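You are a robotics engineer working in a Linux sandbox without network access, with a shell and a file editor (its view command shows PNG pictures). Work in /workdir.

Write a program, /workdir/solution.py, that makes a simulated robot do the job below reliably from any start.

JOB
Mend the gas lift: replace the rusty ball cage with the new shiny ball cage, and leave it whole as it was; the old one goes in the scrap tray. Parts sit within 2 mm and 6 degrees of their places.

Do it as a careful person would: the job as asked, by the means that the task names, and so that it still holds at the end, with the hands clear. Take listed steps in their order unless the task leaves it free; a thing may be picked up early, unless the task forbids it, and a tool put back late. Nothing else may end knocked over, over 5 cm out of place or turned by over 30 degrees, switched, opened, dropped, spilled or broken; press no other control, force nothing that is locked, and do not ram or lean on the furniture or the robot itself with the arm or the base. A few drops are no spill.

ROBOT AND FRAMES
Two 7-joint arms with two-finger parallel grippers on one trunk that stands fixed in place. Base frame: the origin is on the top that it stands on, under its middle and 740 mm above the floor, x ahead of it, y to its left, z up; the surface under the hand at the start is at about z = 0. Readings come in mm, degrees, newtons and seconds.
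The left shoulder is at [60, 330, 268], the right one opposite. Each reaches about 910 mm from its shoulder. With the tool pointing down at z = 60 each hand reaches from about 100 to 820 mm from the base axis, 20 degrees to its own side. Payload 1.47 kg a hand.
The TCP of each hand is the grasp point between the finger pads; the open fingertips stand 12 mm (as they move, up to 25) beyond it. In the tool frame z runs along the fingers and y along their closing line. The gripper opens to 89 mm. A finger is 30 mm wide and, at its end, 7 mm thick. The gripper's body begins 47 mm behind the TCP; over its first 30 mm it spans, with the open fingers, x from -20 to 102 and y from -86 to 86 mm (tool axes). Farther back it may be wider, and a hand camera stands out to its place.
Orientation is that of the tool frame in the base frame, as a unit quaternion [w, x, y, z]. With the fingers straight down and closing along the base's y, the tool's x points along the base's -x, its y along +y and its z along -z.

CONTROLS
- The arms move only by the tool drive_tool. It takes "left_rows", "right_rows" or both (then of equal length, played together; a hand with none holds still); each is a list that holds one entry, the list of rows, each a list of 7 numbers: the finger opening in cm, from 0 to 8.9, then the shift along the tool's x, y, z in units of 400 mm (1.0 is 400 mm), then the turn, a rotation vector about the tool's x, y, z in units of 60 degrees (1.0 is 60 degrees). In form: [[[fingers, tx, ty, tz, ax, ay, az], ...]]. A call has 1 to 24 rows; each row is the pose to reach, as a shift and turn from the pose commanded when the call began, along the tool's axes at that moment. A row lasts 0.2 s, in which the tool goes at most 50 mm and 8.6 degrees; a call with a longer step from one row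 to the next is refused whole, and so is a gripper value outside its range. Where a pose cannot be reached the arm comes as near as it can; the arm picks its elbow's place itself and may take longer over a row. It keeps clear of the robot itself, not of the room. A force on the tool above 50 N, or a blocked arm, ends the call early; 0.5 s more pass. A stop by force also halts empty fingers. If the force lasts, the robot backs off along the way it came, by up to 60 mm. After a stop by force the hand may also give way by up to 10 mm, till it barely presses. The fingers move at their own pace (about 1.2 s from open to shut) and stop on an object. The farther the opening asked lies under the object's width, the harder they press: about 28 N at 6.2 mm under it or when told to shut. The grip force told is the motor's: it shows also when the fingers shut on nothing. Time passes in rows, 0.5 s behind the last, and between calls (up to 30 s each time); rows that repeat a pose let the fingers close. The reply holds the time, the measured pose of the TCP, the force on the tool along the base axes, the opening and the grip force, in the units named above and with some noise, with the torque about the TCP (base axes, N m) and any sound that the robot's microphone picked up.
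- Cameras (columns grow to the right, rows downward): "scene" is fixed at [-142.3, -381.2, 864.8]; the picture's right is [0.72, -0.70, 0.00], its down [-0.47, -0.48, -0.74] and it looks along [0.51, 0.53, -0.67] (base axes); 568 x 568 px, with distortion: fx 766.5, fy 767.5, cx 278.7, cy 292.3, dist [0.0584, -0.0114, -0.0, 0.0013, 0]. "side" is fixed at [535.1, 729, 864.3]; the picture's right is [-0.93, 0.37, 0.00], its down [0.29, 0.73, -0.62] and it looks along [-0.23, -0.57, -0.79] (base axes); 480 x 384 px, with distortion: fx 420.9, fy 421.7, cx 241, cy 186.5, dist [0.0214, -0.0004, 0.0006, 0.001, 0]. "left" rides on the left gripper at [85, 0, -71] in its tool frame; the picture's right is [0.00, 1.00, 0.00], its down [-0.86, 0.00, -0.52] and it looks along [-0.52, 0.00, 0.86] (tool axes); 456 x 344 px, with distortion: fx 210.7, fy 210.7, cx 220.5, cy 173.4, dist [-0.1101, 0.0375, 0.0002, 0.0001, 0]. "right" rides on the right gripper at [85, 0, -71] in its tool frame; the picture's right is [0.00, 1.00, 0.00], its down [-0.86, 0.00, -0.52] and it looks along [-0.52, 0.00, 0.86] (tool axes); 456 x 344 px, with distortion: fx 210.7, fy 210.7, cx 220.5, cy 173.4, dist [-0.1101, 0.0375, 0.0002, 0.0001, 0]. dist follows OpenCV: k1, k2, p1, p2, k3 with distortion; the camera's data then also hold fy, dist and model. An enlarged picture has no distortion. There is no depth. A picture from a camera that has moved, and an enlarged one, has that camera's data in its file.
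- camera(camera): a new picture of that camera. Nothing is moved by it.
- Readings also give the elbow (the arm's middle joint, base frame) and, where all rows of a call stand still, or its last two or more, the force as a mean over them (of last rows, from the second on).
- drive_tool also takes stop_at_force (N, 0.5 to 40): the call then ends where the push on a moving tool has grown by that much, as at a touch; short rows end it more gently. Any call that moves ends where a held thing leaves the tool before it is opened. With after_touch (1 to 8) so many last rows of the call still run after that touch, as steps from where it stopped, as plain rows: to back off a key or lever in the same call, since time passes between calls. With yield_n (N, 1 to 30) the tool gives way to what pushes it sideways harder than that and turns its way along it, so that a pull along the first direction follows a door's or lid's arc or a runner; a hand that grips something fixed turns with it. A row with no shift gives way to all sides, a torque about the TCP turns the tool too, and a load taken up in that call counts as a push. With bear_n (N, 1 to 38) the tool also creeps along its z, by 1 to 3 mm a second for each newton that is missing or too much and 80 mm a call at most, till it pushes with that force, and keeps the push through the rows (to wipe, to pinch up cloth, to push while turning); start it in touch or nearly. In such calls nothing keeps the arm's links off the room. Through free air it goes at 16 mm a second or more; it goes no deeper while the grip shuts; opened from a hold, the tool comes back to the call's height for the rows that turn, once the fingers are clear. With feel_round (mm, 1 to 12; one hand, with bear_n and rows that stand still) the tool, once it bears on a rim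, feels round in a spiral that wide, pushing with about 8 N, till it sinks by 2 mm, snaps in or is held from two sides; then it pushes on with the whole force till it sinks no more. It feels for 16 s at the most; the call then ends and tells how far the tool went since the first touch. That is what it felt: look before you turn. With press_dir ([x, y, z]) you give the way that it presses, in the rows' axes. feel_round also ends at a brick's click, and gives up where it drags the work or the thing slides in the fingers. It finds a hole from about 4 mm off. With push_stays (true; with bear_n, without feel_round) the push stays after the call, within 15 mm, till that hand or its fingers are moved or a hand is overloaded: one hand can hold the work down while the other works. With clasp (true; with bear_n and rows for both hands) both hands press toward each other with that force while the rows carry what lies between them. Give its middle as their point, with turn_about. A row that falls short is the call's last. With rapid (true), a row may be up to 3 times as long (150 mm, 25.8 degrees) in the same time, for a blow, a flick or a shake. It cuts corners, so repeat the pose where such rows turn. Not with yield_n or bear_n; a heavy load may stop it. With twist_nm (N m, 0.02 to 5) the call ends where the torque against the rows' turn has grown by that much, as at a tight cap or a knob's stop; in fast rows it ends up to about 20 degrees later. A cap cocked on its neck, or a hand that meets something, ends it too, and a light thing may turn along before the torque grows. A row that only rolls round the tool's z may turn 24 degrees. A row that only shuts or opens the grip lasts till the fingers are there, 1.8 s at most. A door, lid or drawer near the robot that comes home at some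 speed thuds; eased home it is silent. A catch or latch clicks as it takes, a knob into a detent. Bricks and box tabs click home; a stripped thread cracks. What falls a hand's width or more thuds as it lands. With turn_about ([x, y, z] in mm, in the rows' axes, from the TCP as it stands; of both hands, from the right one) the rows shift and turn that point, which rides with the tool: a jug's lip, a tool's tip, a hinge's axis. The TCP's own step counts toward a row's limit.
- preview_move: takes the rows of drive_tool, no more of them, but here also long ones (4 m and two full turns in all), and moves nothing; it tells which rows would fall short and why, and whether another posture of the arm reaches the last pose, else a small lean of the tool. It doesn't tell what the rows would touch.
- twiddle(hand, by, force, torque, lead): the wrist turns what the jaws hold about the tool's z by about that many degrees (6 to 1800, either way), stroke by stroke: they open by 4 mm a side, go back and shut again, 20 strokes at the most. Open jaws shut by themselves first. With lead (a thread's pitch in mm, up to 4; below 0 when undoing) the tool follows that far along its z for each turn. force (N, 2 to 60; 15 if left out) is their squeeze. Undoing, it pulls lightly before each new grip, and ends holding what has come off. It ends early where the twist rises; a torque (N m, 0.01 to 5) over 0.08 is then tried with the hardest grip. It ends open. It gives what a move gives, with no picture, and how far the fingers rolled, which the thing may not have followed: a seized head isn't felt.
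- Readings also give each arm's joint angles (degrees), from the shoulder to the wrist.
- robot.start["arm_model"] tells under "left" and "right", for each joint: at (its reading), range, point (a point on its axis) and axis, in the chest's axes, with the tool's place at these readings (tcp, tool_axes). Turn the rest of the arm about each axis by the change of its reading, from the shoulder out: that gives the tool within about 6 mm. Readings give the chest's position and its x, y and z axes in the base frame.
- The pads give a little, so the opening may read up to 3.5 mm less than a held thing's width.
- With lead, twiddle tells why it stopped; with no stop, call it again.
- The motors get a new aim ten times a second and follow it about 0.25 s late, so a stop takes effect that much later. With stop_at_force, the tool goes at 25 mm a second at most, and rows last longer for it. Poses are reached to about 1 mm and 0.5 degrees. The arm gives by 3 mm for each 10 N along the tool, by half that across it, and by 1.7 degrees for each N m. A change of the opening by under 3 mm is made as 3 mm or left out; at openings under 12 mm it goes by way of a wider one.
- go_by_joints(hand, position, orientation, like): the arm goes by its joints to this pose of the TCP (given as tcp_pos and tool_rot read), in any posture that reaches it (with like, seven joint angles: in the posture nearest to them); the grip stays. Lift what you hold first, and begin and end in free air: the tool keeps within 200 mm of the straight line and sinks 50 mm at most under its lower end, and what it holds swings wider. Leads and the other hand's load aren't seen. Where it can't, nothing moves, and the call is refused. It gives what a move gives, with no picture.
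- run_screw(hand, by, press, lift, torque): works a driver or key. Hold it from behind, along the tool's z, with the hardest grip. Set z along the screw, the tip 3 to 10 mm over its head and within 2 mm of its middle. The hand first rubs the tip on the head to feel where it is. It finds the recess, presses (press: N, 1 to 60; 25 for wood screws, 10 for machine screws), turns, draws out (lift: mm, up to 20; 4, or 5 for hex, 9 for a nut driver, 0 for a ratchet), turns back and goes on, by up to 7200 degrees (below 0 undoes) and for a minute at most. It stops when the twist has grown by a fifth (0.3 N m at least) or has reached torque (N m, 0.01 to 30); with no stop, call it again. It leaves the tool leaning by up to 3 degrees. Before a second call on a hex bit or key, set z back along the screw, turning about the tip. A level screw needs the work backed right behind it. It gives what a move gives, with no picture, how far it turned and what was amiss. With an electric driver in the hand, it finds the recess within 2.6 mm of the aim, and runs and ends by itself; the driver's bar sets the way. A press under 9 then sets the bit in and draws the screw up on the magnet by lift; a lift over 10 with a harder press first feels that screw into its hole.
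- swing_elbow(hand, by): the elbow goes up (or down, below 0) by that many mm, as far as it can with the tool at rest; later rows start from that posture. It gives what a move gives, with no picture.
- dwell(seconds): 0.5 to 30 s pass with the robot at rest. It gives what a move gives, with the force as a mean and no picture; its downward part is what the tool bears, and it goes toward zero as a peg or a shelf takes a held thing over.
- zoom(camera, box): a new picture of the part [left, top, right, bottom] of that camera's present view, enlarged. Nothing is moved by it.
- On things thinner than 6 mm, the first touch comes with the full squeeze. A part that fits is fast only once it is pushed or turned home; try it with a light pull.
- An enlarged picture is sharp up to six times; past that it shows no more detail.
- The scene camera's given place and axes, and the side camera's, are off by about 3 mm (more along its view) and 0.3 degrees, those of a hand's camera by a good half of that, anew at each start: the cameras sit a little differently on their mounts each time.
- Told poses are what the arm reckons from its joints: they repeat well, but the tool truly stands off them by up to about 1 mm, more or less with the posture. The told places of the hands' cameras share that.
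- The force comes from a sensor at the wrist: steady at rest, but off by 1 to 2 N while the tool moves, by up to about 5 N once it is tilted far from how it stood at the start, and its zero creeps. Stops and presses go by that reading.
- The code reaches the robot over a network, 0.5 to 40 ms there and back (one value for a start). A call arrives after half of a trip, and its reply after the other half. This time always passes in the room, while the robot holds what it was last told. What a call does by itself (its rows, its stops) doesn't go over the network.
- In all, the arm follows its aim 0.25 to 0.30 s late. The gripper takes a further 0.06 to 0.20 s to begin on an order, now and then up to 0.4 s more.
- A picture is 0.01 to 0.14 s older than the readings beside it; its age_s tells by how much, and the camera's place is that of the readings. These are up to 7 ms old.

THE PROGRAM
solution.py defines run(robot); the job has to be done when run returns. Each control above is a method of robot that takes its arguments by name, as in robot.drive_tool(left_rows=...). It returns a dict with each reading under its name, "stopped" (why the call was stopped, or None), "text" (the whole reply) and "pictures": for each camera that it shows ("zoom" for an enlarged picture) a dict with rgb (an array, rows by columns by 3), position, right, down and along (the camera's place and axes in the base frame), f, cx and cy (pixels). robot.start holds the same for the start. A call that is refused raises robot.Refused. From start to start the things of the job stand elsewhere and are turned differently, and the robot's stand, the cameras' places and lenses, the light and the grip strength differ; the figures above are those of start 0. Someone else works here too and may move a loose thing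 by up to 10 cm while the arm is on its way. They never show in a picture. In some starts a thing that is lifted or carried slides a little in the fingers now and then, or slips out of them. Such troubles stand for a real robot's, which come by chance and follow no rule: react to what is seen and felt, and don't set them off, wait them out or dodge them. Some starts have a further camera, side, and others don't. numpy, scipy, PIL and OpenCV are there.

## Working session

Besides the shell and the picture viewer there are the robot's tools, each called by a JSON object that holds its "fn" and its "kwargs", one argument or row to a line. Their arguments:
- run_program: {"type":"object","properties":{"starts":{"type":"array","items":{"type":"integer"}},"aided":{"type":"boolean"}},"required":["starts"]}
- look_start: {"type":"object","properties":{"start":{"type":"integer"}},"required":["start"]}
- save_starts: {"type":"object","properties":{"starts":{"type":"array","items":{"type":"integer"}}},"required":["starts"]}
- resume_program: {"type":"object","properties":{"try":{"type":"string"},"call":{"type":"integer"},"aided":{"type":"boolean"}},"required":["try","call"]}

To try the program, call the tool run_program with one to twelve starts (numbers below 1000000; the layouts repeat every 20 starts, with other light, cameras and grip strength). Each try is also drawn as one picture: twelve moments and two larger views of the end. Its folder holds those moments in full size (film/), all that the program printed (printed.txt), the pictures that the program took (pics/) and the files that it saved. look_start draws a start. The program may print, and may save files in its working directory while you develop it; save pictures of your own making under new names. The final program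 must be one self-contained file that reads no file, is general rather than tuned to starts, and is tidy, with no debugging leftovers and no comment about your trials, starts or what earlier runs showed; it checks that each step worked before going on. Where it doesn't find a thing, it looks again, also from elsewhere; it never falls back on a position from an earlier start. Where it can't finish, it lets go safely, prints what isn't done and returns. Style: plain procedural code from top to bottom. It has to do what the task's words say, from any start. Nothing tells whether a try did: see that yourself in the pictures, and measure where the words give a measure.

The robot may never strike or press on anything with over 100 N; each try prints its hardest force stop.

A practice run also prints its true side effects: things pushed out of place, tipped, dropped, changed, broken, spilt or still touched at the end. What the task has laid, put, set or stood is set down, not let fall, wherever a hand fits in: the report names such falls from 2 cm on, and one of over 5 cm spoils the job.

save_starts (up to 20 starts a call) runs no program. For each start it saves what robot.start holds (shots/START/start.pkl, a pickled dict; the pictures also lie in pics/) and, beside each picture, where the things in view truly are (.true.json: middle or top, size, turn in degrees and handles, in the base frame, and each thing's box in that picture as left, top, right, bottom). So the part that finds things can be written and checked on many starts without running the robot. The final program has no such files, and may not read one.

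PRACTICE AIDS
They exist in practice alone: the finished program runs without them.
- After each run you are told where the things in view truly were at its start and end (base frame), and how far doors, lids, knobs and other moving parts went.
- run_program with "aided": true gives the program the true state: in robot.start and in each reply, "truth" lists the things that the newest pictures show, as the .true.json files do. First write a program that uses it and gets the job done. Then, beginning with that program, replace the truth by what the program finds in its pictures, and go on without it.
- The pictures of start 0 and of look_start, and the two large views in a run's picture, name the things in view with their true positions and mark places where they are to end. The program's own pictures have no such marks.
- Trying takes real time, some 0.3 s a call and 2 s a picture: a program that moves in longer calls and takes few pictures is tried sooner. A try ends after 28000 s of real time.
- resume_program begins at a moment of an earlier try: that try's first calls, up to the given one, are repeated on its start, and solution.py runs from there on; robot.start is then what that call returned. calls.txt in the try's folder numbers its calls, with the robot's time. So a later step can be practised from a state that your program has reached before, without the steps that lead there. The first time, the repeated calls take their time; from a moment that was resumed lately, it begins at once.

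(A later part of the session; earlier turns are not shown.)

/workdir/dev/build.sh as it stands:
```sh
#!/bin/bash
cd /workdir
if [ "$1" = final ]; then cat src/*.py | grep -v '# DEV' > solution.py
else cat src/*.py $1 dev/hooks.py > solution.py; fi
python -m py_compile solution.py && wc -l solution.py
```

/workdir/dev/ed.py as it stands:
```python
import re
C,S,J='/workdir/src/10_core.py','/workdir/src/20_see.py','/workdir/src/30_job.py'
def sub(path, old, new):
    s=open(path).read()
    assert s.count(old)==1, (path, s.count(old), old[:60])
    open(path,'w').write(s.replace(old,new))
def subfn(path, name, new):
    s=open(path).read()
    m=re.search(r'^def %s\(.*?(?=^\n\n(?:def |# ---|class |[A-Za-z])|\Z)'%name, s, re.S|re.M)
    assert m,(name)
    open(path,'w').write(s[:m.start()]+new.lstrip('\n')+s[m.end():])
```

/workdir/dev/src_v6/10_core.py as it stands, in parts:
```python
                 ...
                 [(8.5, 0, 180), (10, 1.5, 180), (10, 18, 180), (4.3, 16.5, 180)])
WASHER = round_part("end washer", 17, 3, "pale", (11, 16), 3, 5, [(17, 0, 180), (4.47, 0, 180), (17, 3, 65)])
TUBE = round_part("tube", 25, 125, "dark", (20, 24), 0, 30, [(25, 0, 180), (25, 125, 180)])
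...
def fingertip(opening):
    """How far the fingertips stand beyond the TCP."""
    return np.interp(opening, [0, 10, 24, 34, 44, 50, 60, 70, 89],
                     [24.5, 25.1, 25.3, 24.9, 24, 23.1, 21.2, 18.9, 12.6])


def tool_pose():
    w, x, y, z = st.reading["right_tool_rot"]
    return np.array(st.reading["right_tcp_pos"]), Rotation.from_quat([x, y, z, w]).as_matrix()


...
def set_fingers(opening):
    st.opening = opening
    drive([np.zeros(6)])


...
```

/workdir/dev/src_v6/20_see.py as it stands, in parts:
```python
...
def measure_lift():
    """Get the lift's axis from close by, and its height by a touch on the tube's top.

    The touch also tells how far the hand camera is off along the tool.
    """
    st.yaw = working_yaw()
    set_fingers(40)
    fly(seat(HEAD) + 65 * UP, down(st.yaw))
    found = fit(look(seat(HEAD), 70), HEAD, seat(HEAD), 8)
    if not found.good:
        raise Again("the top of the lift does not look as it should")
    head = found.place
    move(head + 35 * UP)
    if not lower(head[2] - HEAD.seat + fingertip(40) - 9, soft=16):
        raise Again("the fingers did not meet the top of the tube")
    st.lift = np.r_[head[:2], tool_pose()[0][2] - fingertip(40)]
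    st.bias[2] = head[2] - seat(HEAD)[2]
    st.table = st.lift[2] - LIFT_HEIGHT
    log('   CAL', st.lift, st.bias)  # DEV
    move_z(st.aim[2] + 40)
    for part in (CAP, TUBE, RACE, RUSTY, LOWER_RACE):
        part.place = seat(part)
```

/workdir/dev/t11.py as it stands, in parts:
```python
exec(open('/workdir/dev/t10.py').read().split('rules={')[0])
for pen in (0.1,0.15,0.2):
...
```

```bash
cd /workdir; cat src/30_job.py
```

```text
# ---------------------------------------------------------------- finding parts

def yaws_near(yaw):
    return sorted(np.arange(yaw % 15 - 180, 180, 15), key=lambda trial: abs((trial - yaw + 180) % 360 - 180))


def grip_opening(part, axis):
    return 2 * part.radius + (16 if span_of(part, axis) else 6 if part is WASHER else 10)


def grip_point(part, place):
    """Where the TCP goes to take an upright part from above."""
    depth = st.cage_depth if part in (RUSTY, SHINY) and on_rod(place) else part.depth
    return place + (fingertip(2 * part.radius) - depth) * UP


def leaning_grips(part, place, axis):
    """Slanted poses round a tall part; for a fallen one, those first that let the hand stand it up."""
    heading = np.degrees(np.arctan2(axis[1], axis[0]))
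    if abs(axis[2]) > 0.9:
        turns = [down(yaw, pitch) for pitch in (-30, 55, 0) for yaw in yaws_near(-90)]
    else:
        turns = [down(heading, 50), down(heading + 180, -30), down(heading), down(heading + 180)]
    poses = []
    for rot in turns:
        point = place - axis * min(part.height / 2, 28) - 8 * rot[:, 2]
        lowest = (point + hand_points(2 * part.radius) @ rot.T)[:, 2].min()
        poses.append((point + max(0, body_points(part, place, axis)[:, 2].min() + 1 - lowest) * UP, rot))
    return poses


def room_for(part, place, axis):
    """The map without a part, and with what it lies on no higher than its underside."""
    height = heights(without=part)
    body = body_points(part, place, axis)
    middle, bottom = body.mean(0), body[:, 2].min()
    if height[cell_of(middle)] > bottom + 4:
        under = (norm(GRID - middle[:2], axis=-1) < 45) & (height == height[cell_of(middle)])
        height[under] = bottom
    return height


def grip_pose(part, place, axis, yaw):
    """The pose, near a yaw, in which the hand fits round a part; None if there is none."""
    if on_rod(place):
        return grip_point(part, place), down(st.yaw)
    poses = [(grip_point(part, place) + aside * down(trial)[:, 0], down(trial))
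             for aside in (0, 5, -5) for trial in yaws_near(yaw) if axis[2] > 0.9]
    if part.height > 10:
        poses += leaning_grips(part, place, axis)
    return best_pose(poses, grip_opening(part, axis), room_for(part, place, axis))


def hover(part, place, axis, reach, aside):
    """Look at a place from close by, with the hand turned as it would be to grip there."""
    span = span_of(part, axis)
    middle = place - axis * span / 2
    if not st.held:
        st.opening = grip_opening(part, axis)
    grip = grip_pose(part, place, axis, st.yaw + aside)
    facing = np.degrees(np.arctan2(-axis[1], -axis[0])) if span else st.yaw + aside
    turns = [down(yaw_of(grip[1]))] if grip else [down(yaw) for yaw in yaws_near(facing)]
    point = middle + (45 + 3 * reach + 0.7 * span + 12 * bool(st.held)) * UP
    height, points = ndimage.maximum_filter(heights(), 3), carried_points()
    poses = [(point + span / 2 * rot[:, 0], rot) for rot in turns]
    poses = [(at + max(0, overlaps(height, at + points @ rot.T).max() + 8) * UP, rot) for at, rot in poses]

    def drawback(pose):
        sight = np.linspace(pose[0] + pose[1] @ st.lens["position"], middle, 40)[:-8]
        return overlaps(ndimage.maximum_filter(height, 9), sight).max() > 0, pose[0][2]

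    pose = poses[0] if grip else best_pose(sorted(poses, key=drawback), st.opening, height)
    if pose is None:
        return None
    fly(*pose)
    return look(middle, 2 * part.radius + span + 3 * reach + 10)


def inspect(part, place, axis=UP, reach=5, aside=0):
    """Measure a part that should be near a place, looking from an angle aside; None if it is not there."""
    for _ in range(3):
        pic = hover(part, place, axis, reach, aside)
        if pic is None:
            return None
        ground = np.r_[(place - axis * part.height / 2)[:2], body_points(part, place, axis)[:, 2].min()]
        found = recognise(pic, part, ground, reach, (0,) if reach <= 5 else (-12, -6, 0, 6, 12))
        if not found.good:
            return None
        if reach <= 5 and norm(found.place - place) < 4:
            break
        place, axis, reach = found.place, found.axis, 5
    return found


def sightings(pic, before, part):
    """What looks like the part in a picture from above, the best match first."""
    size = max(part.radius, part.height / 2)
    plane = level(min(part.height / 2, part.radius))
    new = changes(pic, before, plane)
    score = ring_share(new, 0, size) - ring_share(new, size + 6, size + 14)
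    score *= 1 + ring_share(shows(pic, plane, part.colour), 0, size)
    look_alikes = [other.place[:2] for other in PARTS if other.place is not None and other.height < 10]
    for other in look_alikes:
        score[norm(GRID - other, axis=-1) < 10] = 0
    fits = []
    for ground in peaks(score * (st.fixed < 120), 0.15, st.table, 15 + size):
        zoomed = look(ground + plane[0, 0, 2] * UP, 2.5 * size + 50)
        found = recognise(zoomed, part, ground, 10 + size / 4, (0, 15, 30))
        taken = any(norm(other - found.place[:2]) < 10 for other in look_alikes)
        if not taken and (found.good or (part.height < 10 and found.sharp > 0.75)):
            fits.append(found)
            if found.good and found.sharp > 0.85:
                break
    return sorted(fits, key=lambda found: -found.sharp - found.good)


def search(part):
    """Look the whole table over for a part."""
    for pic, before in surveys():
        for guess in sightings(pic, before, part):
            found = inspect(part, guess.place, guess.axis, 15)
            if found:
                return found
    st.robot.camera(camera='scene')  # DEV
    raise Failed(f"the {part.name} was not found within reach")


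def locate(part):
    """Find a part: where it was left, else near there, else anywhere on the table."""
    place, part.place, found = part.place, None, None
    try:
        if place is not None:
            found = (inspect(part, place, part.axis) or inspect(part, place, part.axis, 15)
                     or inspect(part, place, part.axis, 15, -135))
        found = found or search(part)
        place, part.axis = found.place, found.axis
    finally:
        part.place = place


def lies_at(part, place):
    """See whether a part is upright at a place."""
    found = inspect(part, place)
    log('   PUT', part.name, place, found and found.place)  # DEV
    part.place, part.axis = (found.place, found.axis) if found else (place, UP)
    return bool(found) and found.axis[2] > 0.9 and abs(found.place[2] - place[2]) < 2.5


# ---------------------------------------------------------------- holding parts

def held_place():
    tcp, rot = tool_pose()
    return tcp + rot @ st.hang


def standing_pitch():
    """The hand's pitch at which the held part would be upright."""
    return np.degrees(np.arctan2(st.hang_axis[0], -st.hang_axis[2]))


def check_hold():
    """Measure how the part sits in the fingers; False if it is not made out.

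    A part slides more readily than it tilts, so a tilted outline has to match clearly better.
    """
    part, (tcp, rot) = st.held, tool_pose()
    guess, axis, hinge = held_place(), rot @ st.hang_axis, rot[:, 1]
    pic = look(guess - axis * part.height / 4, 2 * part.radius + 25 + 0.7 * part.height)
    found = fit(pic, part, guess, 5, [axis], (-5, 0, 5), [hinge])
    if found.sharp < 0.7 or norm(found.place - guess) > 4:
        leaning = [Rotation.from_rotvec(hinge * tilt, degrees=True).apply(axis)
                   for tilt in sorted(range(-42, 43, 7), key=abs)]
        fits = [fit(pic, part, guess + sunk * rot[:, 2], reach, axes, (0,), [hinge], pivot=0.25)
                for reach, axes in ((5, [axis]), (12, leaning)) for sunk in np.arange(-6, part.depth + 1, 6)]
        fits = [one for one in fits if abs((one.place - tcp) @ hinge) < 3]
        found = max([found] + fits, key=lambda one: one.sharp - 0.15 * (one.axis @ axis < 0.998))
    if found.good:
        log('   hang', part.name, st.hang, '->', rot.T @ (found.place - tcp), 'axis', rot.T @ found.axis)  # DEV
        st.hang, st.hang_axis = rot.T @ (found.place - tcp), rot.T @ found.axis
        if not st.bias[1]:
            st.bias[1], st.hang[1] = -st.hang[1], 0
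            st.lift = st.lift + st.bias[1] * hinge
    return found.good


def let_go():
    """Open the fingers and draw the hand straight up."""
    part, width = st.held, st.reading["right_finger_gap"]
    if part:
        part.fell, place = not holds(part), held_place()
        if part.fell:
            place[2] = heights()[cell_of(place)] + part.height
        part.place = seat(part) if on_rod(place) else place
        part.axis, part.spin = UP, part.spin + yaw_of(st.rot)
    st.held = None
    set_fingers(min(width + 10, 89))
    move_z(st.aim[2] + 40, step=20)


def plan_drag(top, clear, height):
    """A pose of the shut fingers on a point and a way from there, near a clear direction; None if none.

    The hand must have room all along the way; the fingertips go by touch and may brush low things.
    """
    height = ndimage.maximum_filter(height + 15 * (height > SOCKET_HEIGHT), 3)
    around = radials(clear, UP, np.arange(0, 360, 30))
    leans = [np.zeros(3), *20 * around, *38 * around]
    points, options = hand_points(0), []
    allowed = np.where(points[:, 2] > 0, 34, 0)
    for veer in (0, 30, -30, 60, -60, 90, -90):
        way = 30 * turn("z", veer) @ clear / norm(clear)
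        swept = np.max([height[cell_of(GRID + share * way[:2])] for share in np.linspace(0, 1, 7)], axis=0)
        for lean in leans:
            for yaw in yaws_near(st.yaw):
                rot = Rotation.from_rotvec(lean, degrees=True).as_matrix() @ down(yaw)
                hand = points @ rot.T
                point = top - hand[hand[:, 2] < hand[:, 2].min() + 2].mean(0)
                depth = overlaps(swept, point + hand)
                if (depth < allowed).all() and -179 < yaw_of(rot) < bearing(point) - 8:
                    options.append((np.maximum(depth, 0).sum() + abs(veer) / 2 + norm(lean), point, rot, way))
    options.sort(key=lambda option: option[0])
    return next((option[1:] for option in options[:60] if reachable(*option[1:3])), None)


def drag_clear(part):
    """Draw a part out of a tight place with the tips of the shut fingers."""
    body, height = body_points(part, part.place, part.axis), room_for(part, part.place, part.axis)
    top = np.r_[body.mean(0)[:2], body[:, 2].max()]
    away = top[:2] - GRID
    distance = norm(away, axis=-1)
    crowd = np.clip(height - body[:, 2].min() - 3, 0, 100) * (distance < 130) / (distance + 15) ** 4
    plan = plan_drag(top, np.r_[np.tensordot(crowd, away, 2) + 1e-6 * ((350, -50) - top[:2]), 0], height)
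    if plan is None:
        raise Failed(f"the hand cannot get at the {part.name}")
    point, rot, way = plan
    st.opening = 0
    fly(point + 35 * UP, rot)
    if lower(point[2] - 12, soft=22) and st.aim[2] < point[2] + 10:
        move(st.aim + way, step=1.5, stop_at_force=10, bear_n=4, press_dir=(-UP @ rot).tolist())
        log('   DRAG', part.name, part.place, part.axis, 'from', point, 'to', st.aim, 'z', rot[:, 2])  # DEV
        part.place = part.place + (st.aim - point) * (1, 1, 0)
    move_z(st.aim[2] + 30)


def grip(part):
    """Shut the fingers on the part under the hand."""
    pose = grip_pose(part, part.place, part.axis, yaw_of(st.rot))
    if pose is None:
        drag_clear(part)
        raise Again(f"the {part.name} lay in a tight place")
    point, rot = pose
    depth = part.place[2] + fingertip(2 * part.radius) - point[2] if part.axis[2] > 0.9 else 2 * part.radius
    set_fingers(grip_opening(part, part.axis))
    fly(point + (depth + 6 if on_rod(point) else max(depth + 6, 32)) * UP, rot)
    if not lower(point[2]):
        trim(point, (1, 1, 0.45))
    elif tool_pose()[0][2] > point[2] + (depth - 1 if part.height < 10 else 5):
        move_z(st.aim[2] + 30)
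        if not on_rod(point):
            drag_clear(part)
        raise Again(f"the fingers met something above the {part.name}")
    elif part.height < 4:
        move_z(st.aim[2] - 1.5)
    set_fingers(0)
    if not holds(part):
        if part in (RUSTY, SHINY) and on_rod(point):
            st.cage_depth += 0.7 if st.reading["right_finger_gap"] < 2 * part.radius else -0.7
        raise Again(f"the fingers missed the {part.name}")
    tcp, rot = tool_pose()
    st.held, st.hang, st.hang_axis = part, rot.T @ (part.place - tcp), rot.T @ part.axis
    part.place = None
    part.spin -= yaw_of(rot)


def take(part):
    """Grip a part and lift it clear, alone."""
    grip(part)
    start, from_rod = st.aim[2], on_rod(st.aim)
    stuck = move_z(start + 24, step=5, stop_at_force=35 if part is CAP else 15)
    below = RUSTY if part is RACE else LOWER_RACE
    if not stuck and from_rod and part in (RACE, RUSTY) and below.place is not None and on_rod(below.place):
        stuck = fit(look(below.place, 45), below, below.place, 2).sharp < 0.5
    if stuck:
        move_z(start + 1, step=5)
        let_go()
        raise Again(f"the {part.name} did not come free")
    if from_rod:
        move_z(st.aim[2] + max(0, st.lift[2] + ROD_TIP + 25 + part.height - held_place()[2]), step=15)
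    check_hold()


# ---------------------------------------------------------------- putting parts

def resting_point(ground, rot):
    """Where the TCP is when the held part, or a finger beside it, meets a surface at a point."""
    middle = rot @ (st.hang - st.hang_axis * st.held.height / 2)
    return ground - np.r_[middle[:2], (carried_points() @ rot.T)[:, 2].min()]


def release_pitch(part):
    """The hand's pitch in which the part will stand when let go, or at least lie flat."""
    stand = standing_pitch()
    lowest, slack = (-45, 10) if part is TUBE else (-32, 22)
    if abs(stand) < 3:
        return 0.0
    if not lowest - slack < stand < 55 + slack:
        stand -= 90 * np.sign(stand)
    return np.clip(stand, lowest, 55)


def set_down(part, ground):
    """Put the held part on the surface at a point, by touch; where its top should be then."""
    place, pitch = ground + part.height * UP, release_pitch(part)
    yaw = -90 if abs(pitch) > 15 or abs(standing_pitch()) > 15 else -part.spin if part is TUBE else st.yaw
    poses = [(resting_point(ground, down(trial, pitch)), down(trial, pitch)) for trial in yaws_near(yaw)]
    pose = best_pose(poses, grip_opening(part, UP), room_for(part, place, UP))
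    if pose is None:
        raise Again(f"the hand does not fit where the {part.name} is to go")
    fly(pose[0] + 30 * UP, pose[1])
    check_hold()
    rot = down(yaw_of(pose[1]), release_pitch(part))
    point = resting_point(ground, rot)
    move(point + 12 * UP, rot, stop_at_force=8)
    if not lower(point[2] - 20, soft=25):
        raise Again(f"the {part.name} found nothing to stand on")
    let_go()
    return place


def parking_spot(part):
    """Bare table near the lift where a part is in nobody's way; by choice a spot not yet used."""
    height = heights()
    room = ndimage.distance_transform_edt(height == 0) * CELL
    good = room > part.radius + (80 if span_of(part, -st.hang_axis) else 22)
    good &= (GRID[..., 0] > 150) & (GRID[..., 1] < 230) & (norm(GRID - LEFT_SHOULDER, axis=-1) > 220)
    reach = norm(GRID - RIGHT_SHOULDER, axis=-1)
    good &= (reach > 290) & (reach < (615 if part is TUBE else 700))
    spots = GRID[::5, ::5][good[::5, ::5]]
    cost = norm(spots - st.lift[:2], axis=1)
    for other in [st.lift, st.tray.middle] + [p.place for p in PARTS if p.place is not None]:
        cost += 5000 * np.maximum(0, 1 - norm((spots - other[:2]) / ((150, 115) if part is TUBE else 90), axis=1))
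    for tried in st.spots:
        cost += 100 * (norm(spots - tried, axis=1) < 30)
    poses = [(grip_point(part, np.r_[spot, part.height]), down(st.yaw)) for spot in spots[np.argsort(cost)]]
    pose = best_pose(poses, 2 * part.radius + 10, ndimage.maximum_filter(height, 9))
    if pose is None:
        raise Failed(f"there is no room for the {part.name}")
    st.spots.append(pose[0][:2])
    return np.r_[pose[0][:2], st.table]


def park(part):
    """Set the held part aside; a thin one is easier to take up again from the top of the cap."""
    if part.height < 4 and CAP.place is not None and not on_rod(CAP.place) and lies_at(CAP, CAP.place):
        return set_down(part, CAP.place)
    return set_down(part, parking_spot(part))


def tray_spot():
    """A point on the tray's floor where the hand has room, and the hand's turn there."""
    for aside in ((0, 0), (0, 15), (0, -15), (30, 0), (-30, 0)):
        spot = np.r_[st.tray.middle, st.table + 4] + turn("z", st.tray.yaw)[:, :2] @ aside
        pose = grip_pose(RUSTY, spot + RUSTY.height * UP, UP, st.yaw)
        if pose:
            return spot, pose[1]
    raise Failed("the hand does not get into the scrap tray")


def follow_tray():
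    """See where the tray is now: from above where it was, else from the first viewpoints."""
    for _ in range(4):
        spot, rot = tray_spot()
        fly(spot + 150 * UP, rot)
        tray = find_tray(look()) or next(filter(None, (find_tray(pic) for pic, _ in surveys())), None)
        if not tray:
            raise Failed("the scrap tray is gone")
        moved, st.tray = norm(tray.middle - st.tray.middle), tray
        if moved < 15:
            break


def scrap(part):
    """Lay the held part in the tray."""
    follow_tray()
    return set_down(part, tray_spot()[0])


def washer_offset():
    """How far the washer lies off the middle of the held tube; inf if it is not seen lying flat."""
    top = held_place() + WASHER.seat * UP
    washer = fit(look(top, 75), WASHER, top, 12, level_known=True)
    log('   washer off', washer.place - top, 'spin', TUBE.spin + st.yaw)  # DEV
    return norm(washer.place - top) if washer.good else np.inf


def start_tube(goal):
    """Slide the tube on until the rod shows in the washer; a washer that is in its way is set aside."""
    if abs((TUBE.spin + st.yaw + 180) % 360 - 180) > 5:
        raise Again("the tube is turned")
    above, offset = st.aim[2], washer_offset()
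    if offset == np.inf or offset < 1.4 and (not slide_on(TUBE, goal + 14) or washer_offset() < 2):
        return
    move_z(above + 20, step=5)
    TUBE.place = park(TUBE)
    locate(TUBE)
    WASHER.place = TUBE.place + WASHER.seat * UP
    attempt(bring, WASHER, park)
    raise Again("the washer had shifted on the tube")


def slide_on(part, goal):
    """Go down the rod with the held part; True if it gets to its seat or the fingers rest below it."""
    ledge = seat(TUBE if part is WASHER else LOWER_RACE)[2]
    rest = goal if part is TUBE else max(goal, ledge + fingertip(2 * part.radius))
    for stall in range(5):
        if not lower(goal - 2, force=6, soft=8) or st.aim[2] < rest + 2:
            return True
        if stall == 2:
            if st.aim[2] > goal + 38:
                break
            drive([np.zeros(6)] * 3, bear_n=8, feel_round=3)
    return False


def push_home():
    """Press the cap until it snaps on."""
    for _ in range(10):
        if "snap" in st.heard or st.reading["right_contact_force"][2] > 28:
            break
        move_z(st.aim[2] - 2, step=1)
    move_z(tool_pose()[0][2], step=3)
    if "snap" not in st.heard:
        raise Again("the cap did not snap on")


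def thread(part):
    """Bring the held part down over the rod to its seat."""
    rot, st.heard = down(st.yaw), ""
    entry = st.lift + (ROD_TIP + part.height) * UP
    for _ in range(3):
        fly(entry + 22 * UP - rot @ st.hang, rot)
        if not check_hold() or abs(standing_pitch()) > 3:
            raise Again(f"the {part.name} sits askew in the fingers")
        point, goal = entry + 3 * UP - rot @ st.hang, (seat(part) - rot @ st.hang)[2]
        move(point, rot)
        trim(point, (0.7, 0.7, 2))
        if part is TUBE:
            start_tube(goal)
        if slide_on(part, goal):
            if part is CAP:
                push_home()
            let_go()
            return seat(part)
    raise Again(f"the {part.name} does not go on the rod")


# ---------------------------------------------------------------- the job

def attempt(step, *args):
    """Make a step, and make it anew, with an empty hand, when something goes amiss."""
    for _ in range(14):
        try:
            if st.held:
                part = st.held
                lies_at(part, park(part))
            return step(*args)
        except Again as trouble:
            print(f"Once more: {trouble}.")
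            log('AGAIN', trouble)  # DEV
            if not (st.held and holds(st.held)):
                let_go()
    raise Failed("it went amiss too often")


def prepare():
    """Learn the lie of the table, and make sure of the new cage before anything comes off."""
    go_by_joints("left", LEFT_REST, down(60), LEFT_ASIDE)
    go_by_joints("right", [*VIEWPOINTS[0], VIEW_HEIGHT], down(0, 25), RIGHT_READY)
    explore()
    measure_lift()
    locate(SHINY)


def bring(part, put):
    """Take a part from wherever it is, put it, and see that it is there."""
    locate(part)
    take(part)
    if abs(standing_pitch()) > 15:
        raise Again(f"the {part.name} has to be stood up first")
    if not lies_at(part, put(part)):
        raise Again(f"the {part.name} is not where it was put")


def mount(part):
    """See that a part is in its seat, and bring it there if it is not."""
    expected = not part.fell and (part.place is None or on_rod(part.place))
    if not (expected and lies_at(part, seat(part))):
        bring(part, thread)


def finish():
    """See that the rusty cage is still in the tray, and take the hand away."""
    follow_tray()
    locate(RUSTY)
    if tray_margin(RUSTY.place) < RUSTY.radius:
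        bring(RUSTY, scrap)
    survey(st.views[0][0])


def give_up():
    """Leave nothing in the hand, and let nothing fall."""
    try:
        if st.held:
            park(st.held)
    except (Failed, Again, st.robot.Refused):
        st.held = None
        lower(fingertip(0), force=5)
    let_go()


STEPS = [
    ("finding the parts", prepare),
    ("taking off the cap", bring, CAP, park),
    ("taking off the tube", bring, TUBE, park),
    ("taking off the upper race", bring, RACE, park),
    ("scrapping the rusty cage", bring, RUSTY, scrap),
    *((f"seating the {part.name}", mount, part) for part in (LOWER_RACE, SHINY, RACE, TUBE, WASHER, CAP)),
    ("the last look", finish),
]


def run(robot):
    st.robot, st.reading = robot, robot.start
    st.aim, st.rot = tool_pose()
    lens = robot.start["pictures"]["right"]
    st.lens = dict(lens, position=st.rot.T @ (lens["position"] - st.aim))
    st.lens.update({axis: st.rot.T @ lens[axis] for axis in ("right", "down", "along")})
    st.opening, st.held, st.heard, st.spots, st.cage_depth = 89.0, None, "", [], 3.8
    st.bias, st.balance = np.zeros(3), np.ones(3)
    st.lift, st.tray, st.far, st.fixed = None, None, 500.0, np.full(GRID.shape[:2], 270.0)
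    for part in PARTS:
        part.place, part.axis, part.spin, part.fell = None, UP, 0.0, False
    for n, (_, step, *args) in enumerate(STEPS):
        try:
            attempt(step, *args)
        except (Failed, robot.Refused) as trouble:
            print(f"Stopped: {trouble}. Not done: {', '.join(words for words, *_ in STEPS[n:])}.")
            log('FAILED', trouble)  # DEV
            give_up()
            return
    print("Done.")
```

```bash
cd /workdir; python - <<'E'
import sys
sys.path.insert(0,'/workdir/dev')
from ed import *
sub(S,"set_fingers(40)","set_fingers(44)")
sub(S,"fingertip(40) - 9","fingertip(44) - 9")
sub(S,"tool_pose()[0][2] - fingertip(40)","tool_pose()[0][2] - fingertip(44)")
sub(C,'(11, 16), 3, 5, [(17','(11, 16), 3, 5.8, [(17')
E
grep -n "fingertip(44)\|set_fingers(44)\|^WASHER" src/*.py; dev/build.sh; grep -h CAL runs/051_*/log.txt
```

```text
src/10_core.py:65:WASHER = round_part("end washer", 17, 3, "pale", (11, 16), 3, 5.8, [(17, 0, 180), (4.47, 0, 180), (17, 3, 65)])
src/20_see.py:380:    set_fingers(44)
src/20_see.py:387:    if not lower(head[2] - HEAD.seat + fingertip(44) - 9, soft=16):
src/20_see.py:389:    st.lift = np.r_[head[:2], tool_pose()[0][2] - fingertip(44)]
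1298 solution.py
   CAL [378.79 148.71 169.14] [0.   0.   0.97]
   CAL [374.2   99.28 169.74] [0.   0.   0.89]
   CAL [274.52  49.69 169.64] [ 0.   0.  -1.2]
   CAL [372.6   -0.46 169.54] [0.   0.   3.04]
   CAL [376.93 -51.47 169.34] [ 0.    0.   -0.46]
   CAL [375.95  -1.04 169.64] [ 0.    0.   -1.49]
   CAL [373.75  -0.75 169.64] [ 0.    0.   -0.63]
   CAL [374.02  46.32 171.84] [0.   0.   0.09]
   CAL [373.62  -1.89 169.24] [ 0.    0.   -0.72]
   CAL [376.84   0.22 169.34] [0.   0.   1.62]
   CAL [274.53 199.55 168.94] [ 0.    0.   -0.37]
   CAL [324.82  99.9  169.54] [ 0.    0.   -0.35]
```

{"fn": "run_program", "kwargs": {
  "starts": [207,15,212,213,214,215,216,217,218,219,220,221],
  "aided": true
}}

```text
start 207: the program ran to its end; ended at 344 s after 318 calls; force stops 0; side effects: none; picture: runs/052_start207/film.png
truly, at the start (base frame, mm): shiny ball cage middle [305.0, -80.0, 25.0], turned -90.0 degrees; lift tube middle [375.0, 50.0, 107.0], turned -90.0 degrees; end washer middle [375.0, 50.0, 171.0], turned -90.0 degrees; retaining cap middle [375.0, 50.0, 183.0], turned -90.0 degrees; scrap tray top [426.0, -129.0, 4.0], turned -122.0 degrees; scrap tray middle [426.0, -129.0, 13.0], turned -122.0 degrees
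truly, at the end (base frame, mm): shiny ball cage middle [376.0, 50.0, 160.0], turned -88.0 degrees; lift tube middle [375.0, 50.0, 107.0], turned -89.0 degrees; end washer middle [375.0, 50.0, 171.0], turned -89.0 degrees; retaining cap middle [375.0, 50.0, 183.0], turned -87.0 degrees; rusty ball cage middle [429.0, -131.0, 7.0], turned -99.0 degrees; scrap tray top [426.0, -129.0, 4.0], turned -122.0 degrees; scrap tray middle [426.0, -129.0, 13.0], turned -122.0 degrees
Once more: the upper race did not come free.
Once more: the rusty cage did not come free.
Once more: the rusty cage did not come free.
Once more: the rusty cage slipped out of the fingers.
Done.

start 15: the program ran to its end; ended at 296 s after 267 calls; force stops 0; side effects: none; picture: runs/052_start15/film.png
truly, at the start (base frame, mm): shiny ball cage middle [105.0, 70.0, 25.0], turned -90.0 degrees; lift tube middle [175.0, 200.0, 107.0], turned -90.0 degrees; end washer middle [175.0, 200.0, 171.0], turned -90.0 degrees; retaining cap middle [175.0, 200.0, 183.0], turned -90.0 degrees; scrap tray top [137.0, -79.0, 4.0], turned -80.0 degrees; leaflet middle [435.0, 214.0, 133.0], turned -83.0 degrees
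truly, at the end (base frame, mm): shiny ball cage middle [175.0, 200.0, 160.0], turned -87.0 degrees; lift tube middle [175.0, 200.0, 107.0], turned -89.0 degrees; end washer middle [175.0, 200.0, 171.0], turned -89.0 degrees; retaining cap middle [175.0, 200.0, 183.0], turned -89.0 degrees; rusty ball cage middle [138.0, -81.0, 7.0], turned -89.0 degrees; scrap tray top [137.0, -79.0, 4.0], turned -80.0 degrees; scrap tray middle [137.0, -79.0, 13.0], turned -80.0 degrees; sticky notes middle [465.0, -250.0, 5.0], turned -98.0 degrees; leaflet middle [435.0, 214.0, 133.0], turned -83.0 degrees
Done.

start 212: the program ran to its end; ended at 295 s after 278 calls; force stops 0; side effects: none; picture: runs/052_start212/film.png
truly, at the start (base frame, mm): shiny ball cage middle [305.0, -30.0, 25.0], turned -90.0 degrees; lift tube middle [375.0, 100.0, 107.0], turned -90.0 degrees; end washer middle [375.0, 100.0, 171.0], turned -90.0 degrees; retaining cap middle [375.0, 100.0, 183.0], turned -90.0 degrees; scrap tray top [300.0, -146.0, 4.0], turned -60.0 degrees; scrap tray middle [300.0, -146.0, 13.0], turned -60.0 degrees; leaflet middle [626.0, 118.0, 133.0], turned -79.0 degrees
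truly, at the end (base frame, mm): shiny ball cage middle [375.0, 100.0, 160.0], turned -89.0 degrees; lift tube middle [376.0, 100.0, 107.0], turned -90.0 degrees; end washer middle [376.0, 100.0, 171.0], turned -91.0 degrees; retaining cap middle [375.0, 100.0, 183.0], turned -89.0 degrees; rusty ball cage middle [299.0, -147.0, 7.0], turned -89.0 degrees; scrap tray top [300.0, -146.0, 4.0], turned -60.0 degrees; scrap tray middle [300.0, -146.0, 13.0], turned -60.0 degrees
Once more: the rusty cage did not come free.
Done.

start 213: the program ran to its end; ended at 290 s after 264 calls; force stops 0; side effects: none; picture: runs/052_start213/film.png
truly, at the start (base frame, mm): shiny ball cage middle [305.0, -30.0, 25.0], turned -90.0 degrees; lift tube middle [375.0, 100.0, 107.0], turned -90.0 degrees; end washer middle [375.0, 100.0, 171.0], turned -90.0 degrees; retaining cap middle [375.0, 100.0, 183.0], turned -90.0 degrees; scrap tray top [240.0, -183.0, 4.0], turned -87.0 degrees; leaflet middle [621.0, 59.0, 133.0], turned -95.0 degrees; scrap tray middle [240.0, -183.0, 13.0], turned -87.0 degrees
truly, at the end (base frame, mm): shiny ball cage middle [375.0, 100.0, 160.0], turned -90.0 degrees; lift tube middle [375.0, 100.0, 107.0], turned -90.0 degrees; end washer middle [375.0, 100.0, 171.0], turned -90.0 degrees; retaining cap middle [375.0, 100.0, 183.0], turned -89.0 degrees; rusty ball cage middle [242.0, -186.0, 7.0], turned -90.0 degrees; scrap tray top [240.0, -183.0, 4.0], turned -87.0 degrees; scrap tray middle [240.0, -183.0, 13.0], turned -87.0 degrees
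Done.

start 214: the program ran to its end; ended at 308 s after 280 calls; force stops 0; side effects: none; picture: runs/052_start214/film.png
truly, at the start (base frame, mm): shiny ball cage middle [305.0, -80.0, 25.0], turned -90.0 degrees; lift tube middle [375.0, 50.0, 107.0], turned -90.0 degrees; end washer middle [375.0, 50.0, 171.0], turned -90.0 degrees; retaining cap middle [375.0, 50.0, 183.0], turned -90.0 degrees; scrap tray top [322.0, -239.0, 4.0], turned -116.0 degrees
truly, at the end (base frame, mm): shiny ball cage middle [375.0, 50.0, 160.0], turned -89.0 degrees; lift tube middle [375.0, 50.0, 107.0], turned -89.0 degrees; end washer middle [375.0, 50.0, 171.0], turned -89.0 degrees; retaining cap middle [375.0, 50.0, 183.0], turned -89.0 degrees; rusty ball cage middle [324.0, -240.0, 7.0], turned -88.0 degrees; scrap tray top [323.0, -239.0, 4.0], turned -116.0 degrees; scrap tray middle [323.0, -239.0, 13.0], turned -116.0 degrees
Once more: the rusty cage did not come free.
Done.

start 215: the program ran to its end; ended at 325 s after 292 calls; force stops 0; side effects: none; picture: runs/052_start215/film.png
truly, at the start (base frame, mm): shiny ball cage middle [105.0, 70.0, 25.0], turned -90.0 degrees; lift tube middle [175.0, 200.0, 107.0], turned -90.0 degrees; end washer middle [175.0, 200.0, 171.0], turned -90.0 degrees; retaining cap middle [175.0, 200.0, 183.0], turned -90.0 degrees; scrap tray top [137.0, -79.0, 4.0], turned -80.0 degrees; leaflet middle [435.0, 214.0, 133.0], turned -83.0 degrees
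truly, at the end (base frame, mm): shiny ball cage middle [175.0, 200.0, 160.0], turned -87.0 degrees; lift tube middle [175.0, 200.0, 107.0], turned -90.0 degrees; end washer middle [175.0, 200.0, 171.0], turned -90.0 degrees; retaining cap middle [175.0, 200.0, 183.0], turned -89.0 degrees; rusty ball cage middle [140.0, -82.0, 7.0], turned -87.0 degrees; scrap tray top [137.0, -79.0, 4.0], turned -80.0 degrees; scrap tray middle [137.0, -79.0, 13.0], turned -80.0 degrees; sticky notes middle [465.0, -250.0, 5.0], turned -98.0 degrees; leaflet middle [435.0, 214.0, 133.0], turned -83.0 degrees
Once more: the rusty cage did not come free.
Once more: the rusty cage did not come free.
Done.

start 216: the program ran to its end; ended at 287 s after 263 calls; force stops 0; side effects: none; picture: runs/052_start216/film.png
truly, at the start (base frame, mm): shiny ball cage middle [255.0, 20.0, 25.0], turned -90.0 degrees; lift tube middle [325.0, 150.0, 107.0], turned -90.0 degrees; end washer middle [325.0, 150.0, 171.0], turned -90.0 degrees; retaining cap middle [325.0, 150.0, 183.0], turned -90.0 degrees; scrap tray top [307.0, -127.0, 4.0], turned -119.0 degrees; leaflet middle [589.0, 111.0, 133.0], turned -101.0 degrees; scrap tray middle [307.0, -127.0, 13.0], turned -119.0 degrees
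truly, at the end (base frame, mm): shiny ball cage middle [325.0, 150.0, 160.0], turned -87.0 degrees; lift tube middle [324.0, 150.0, 107.0], turned -86.0 degrees; end washer middle [325.0, 150.0, 171.0], turned -86.0 degrees; retaining cap middle [325.0, 150.0, 183.0], turned -89.0 degrees; rusty ball cage middle [312.0, -130.0, 7.0], turned -89.0 degrees; scrap tray top [307.0, -127.0, 4.0], turned -119.0 degrees; scrap tray middle [307.0, -127.0, 13.0], turned -119.0 degrees
Done.

start 217: the program ran to its end; ended at 288 s after 262 calls; force stops 0; side effects: none; picture: runs/052_start217/film.png
truly, at the start (base frame, mm): shiny ball cage middle [305.0, -130.0, 25.0], turned -90.0 degrees; lift tube middle [375.0, 0.0, 107.0], turned -90.0 degrees; end washer middle [375.0, 0.0, 171.0], turned -90.0 degrees; retaining cap middle [375.0, 0.0, 183.0], turned -90.0 degrees; scrap tray top [273.0, -277.0, 4.0], turned -89.0 degrees; scrap tray middle [273.0, -277.0, 13.0], turned -89.0 degrees; leaflet middle [582.0, 122.0, 133.0], turned -93.0 degrees
truly, at the end (base frame, mm): shiny ball cage middle [375.0, 0.0, 160.0], turned -86.0 degrees; lift tube middle [375.0, 1.0, 107.0], turned -90.0 degrees; end washer middle [375.0, 0.0, 171.0], turned -90.0 degrees; retaining cap middle [375.0, 0.0, 183.0], turned -90.0 degrees; rusty ball cage middle [274.0, -278.0, 7.0], turned -90.0 degrees; scrap tray top [273.0, -277.0, 4.0], turned -89.0 degrees; scrap tray middle [273.0, -277.0, 13.0], turned -89.0 degrees
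Done.

start 218: the program ran to its end; ended at 285 s after 260 calls; force stops 0; side effects: none; picture: runs/052_start218/film.png
truly, at the start (base frame, mm): shiny ball cage middle [255.0, -80.0, 25.0], turned -90.0 degrees; lift tube middle [325.0, 50.0, 107.0], turned -90.0 degrees; end washer middle [325.0, 50.0, 171.0], turned -90.0 degrees; retaining cap middle [325.0, 50.0, 183.0], turned -90.0 degrees; scrap tray top [426.0, -216.0, 4.0], turned -117.0 degrees; leaflet middle [481.0, 162.0, 133.0], turned -89.0 degrees; scrap tray middle [426.0, -216.0, 13.0], turned -117.0 degrees
truly, at the end (base frame, mm): shiny ball cage middle [325.0, 50.0, 160.0], turned -89.0 degrees; lift tube middle [325.0, 50.0, 107.0], turned -89.0 degrees; end washer middle [325.0, 50.0, 171.0], turned -89.0 degrees; retaining cap middle [325.0, 50.0, 183.0], turned -89.0 degrees; rusty ball cage middle [430.0, -219.0, 7.0], turned -90.0 degrees; scrap tray top [426.0, -216.0, 4.0], turned -117.0 degrees; scrap tray middle [426.0, -216.0, 13.0], turned -117.0 degrees; leaflet middle [481.0, 162.0, 133.0], turned -89.0 degrees
Done.

start 219: the program ran to its end; ended at 430 s after 381 calls; force stops 0; side effects: none; picture: runs/052_start219/film.png
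truly, at the start (base frame, mm): shiny ball cage middle [205.0, 70.0, 25.0], turned -90.0 degrees; lift tube middle [275.0, 200.0, 107.0], turned -90.0 degrees; end washer middle [275.0, 200.0, 171.0], turned -90.0 degrees; retaining cap middle [275.0, 200.0, 183.0], turned -90.0 degrees; scrap tray top [266.0, -63.0, 4.0], turned -99.0 degrees; leaflet middle [508.0, 150.0, 133.0], turned -88.0 degrees; scrap tray middle [266.0, -63.0, 13.0], turned -99.0 degrees
truly, at the end (base frame, mm): shiny ball cage middle [275.0, 199.0, 160.0], turned -86.0 degrees; lift tube middle [275.0, 200.0, 107.0], turned -88.0 degrees; end washer middle [275.0, 200.0, 171.0], turned -93.0 degrees; retaining cap middle [275.0, 200.0, 183.0], turned -89.0 degrees; rusty ball cage middle [269.0, -64.0, 7.0], turned -85.0 degrees; scrap tray top [266.0, -63.0, 4.0], turned -99.0 degrees; scrap tray middle [266.0, -63.0, 13.0], turned -99.0 degrees; leaflet middle [508.0, 150.0, 133.0], turned -88.0 degrees
Once more: the rusty cage did not come free.
Once more: the rusty cage did not come free.
Once more: the washer had shifted on the tube.
Done.

start 220: the program ran to its end; ended at 491 s after 455 calls; force stops 0; side effects: none; picture: runs/052_start220/film.png
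truly, at the start (base frame, mm): shiny ball cage middle [305.0, 20.0, 25.0], turned -90.0 degrees; lift tube middle [375.0, 150.0, 107.0], turned -90.0 degrees; end washer middle [375.0, 150.0, 171.0], turned -90.0 degrees; retaining cap middle [375.0, 150.0, 183.0], turned -90.0 degrees; scrap tray top [425.0, -164.0, 4.0], turned -92.0 degrees; scrap tray middle [425.0, -164.0, 13.0], turned -92.0 degrees; leaflet middle [638.0, 270.0, 133.0], turned -97.0 degrees
truly, at the end (base frame, mm): shiny ball cage middle [375.0, 150.0, 160.0], turned -89.0 degrees; lift tube middle [375.0, 150.0, 107.0], turned -88.0 degrees; end washer middle [375.0, 150.0, 171.0], turned -52.0 degrees; retaining cap middle [375.0, 150.0, 183.0], turned -89.0 degrees; rusty ball cage middle [428.0, -165.0, 7.0], turned -89.0 degrees; scrap tray top [425.0, -164.0, 4.0], turned -92.0 degrees; scrap tray middle [425.0, -164.0, 13.0], turned -92.0 degrees
Once more: the fingers missed the end washer.
Once more: the fingers missed the end washer.
Once more: the fingers missed the end washer.
Once more: the end washer lay in a tight place.
Once more: the end washer lay in a tight place.
Once more: the washer had shifted on the tube.
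Done.

start 221: the program ran to its end; ended at 291 s after 261 calls; force stops 0; side effects: none; picture: runs/052_start221/film.png
truly, at the start (base frame, mm): shiny ball cage middle [305.0, -30.0, 25.0], turned -90.0 degrees; lift tube middle [375.0, 100.0, 107.0], turned -90.0 degrees; end washer middle [375.0, 100.0, 171.0], turned -90.0 degrees; retaining cap middle [375.0, 100.0, 183.0], turned -90.0 degrees; scrap tray top [238.0, -118.0, 4.0], turned 93.0 degrees; scrap tray middle [238.0, -118.0, 13.0], turned 93.0 degrees; leaflet middle [570.0, 87.0, 133.0], turned -75.0 degrees
truly, at the end (base frame, mm): shiny ball cage middle [375.0, 100.0, 160.0], turned -90.0 degrees; lift tube middle [375.0, 99.0, 107.0], turned -89.0 degrees; end washer middle [375.0, 100.0, 171.0], turned -89.0 degrees; retaining cap middle [375.0, 100.0, 183.0], turned -89.0 degrees; rusty ball cage middle [239.0, -119.0, 7.0], turned -90.0 degrees; scrap tray top [238.0, -118.0, 4.0], turned 93.0 degrees; scrap tray middle [238.0, -118.0, 13.0], turned 93.0 degrees; leaflet middle [570.0, 87.0, 133.0], turned -75.0 degrees
Done.
```

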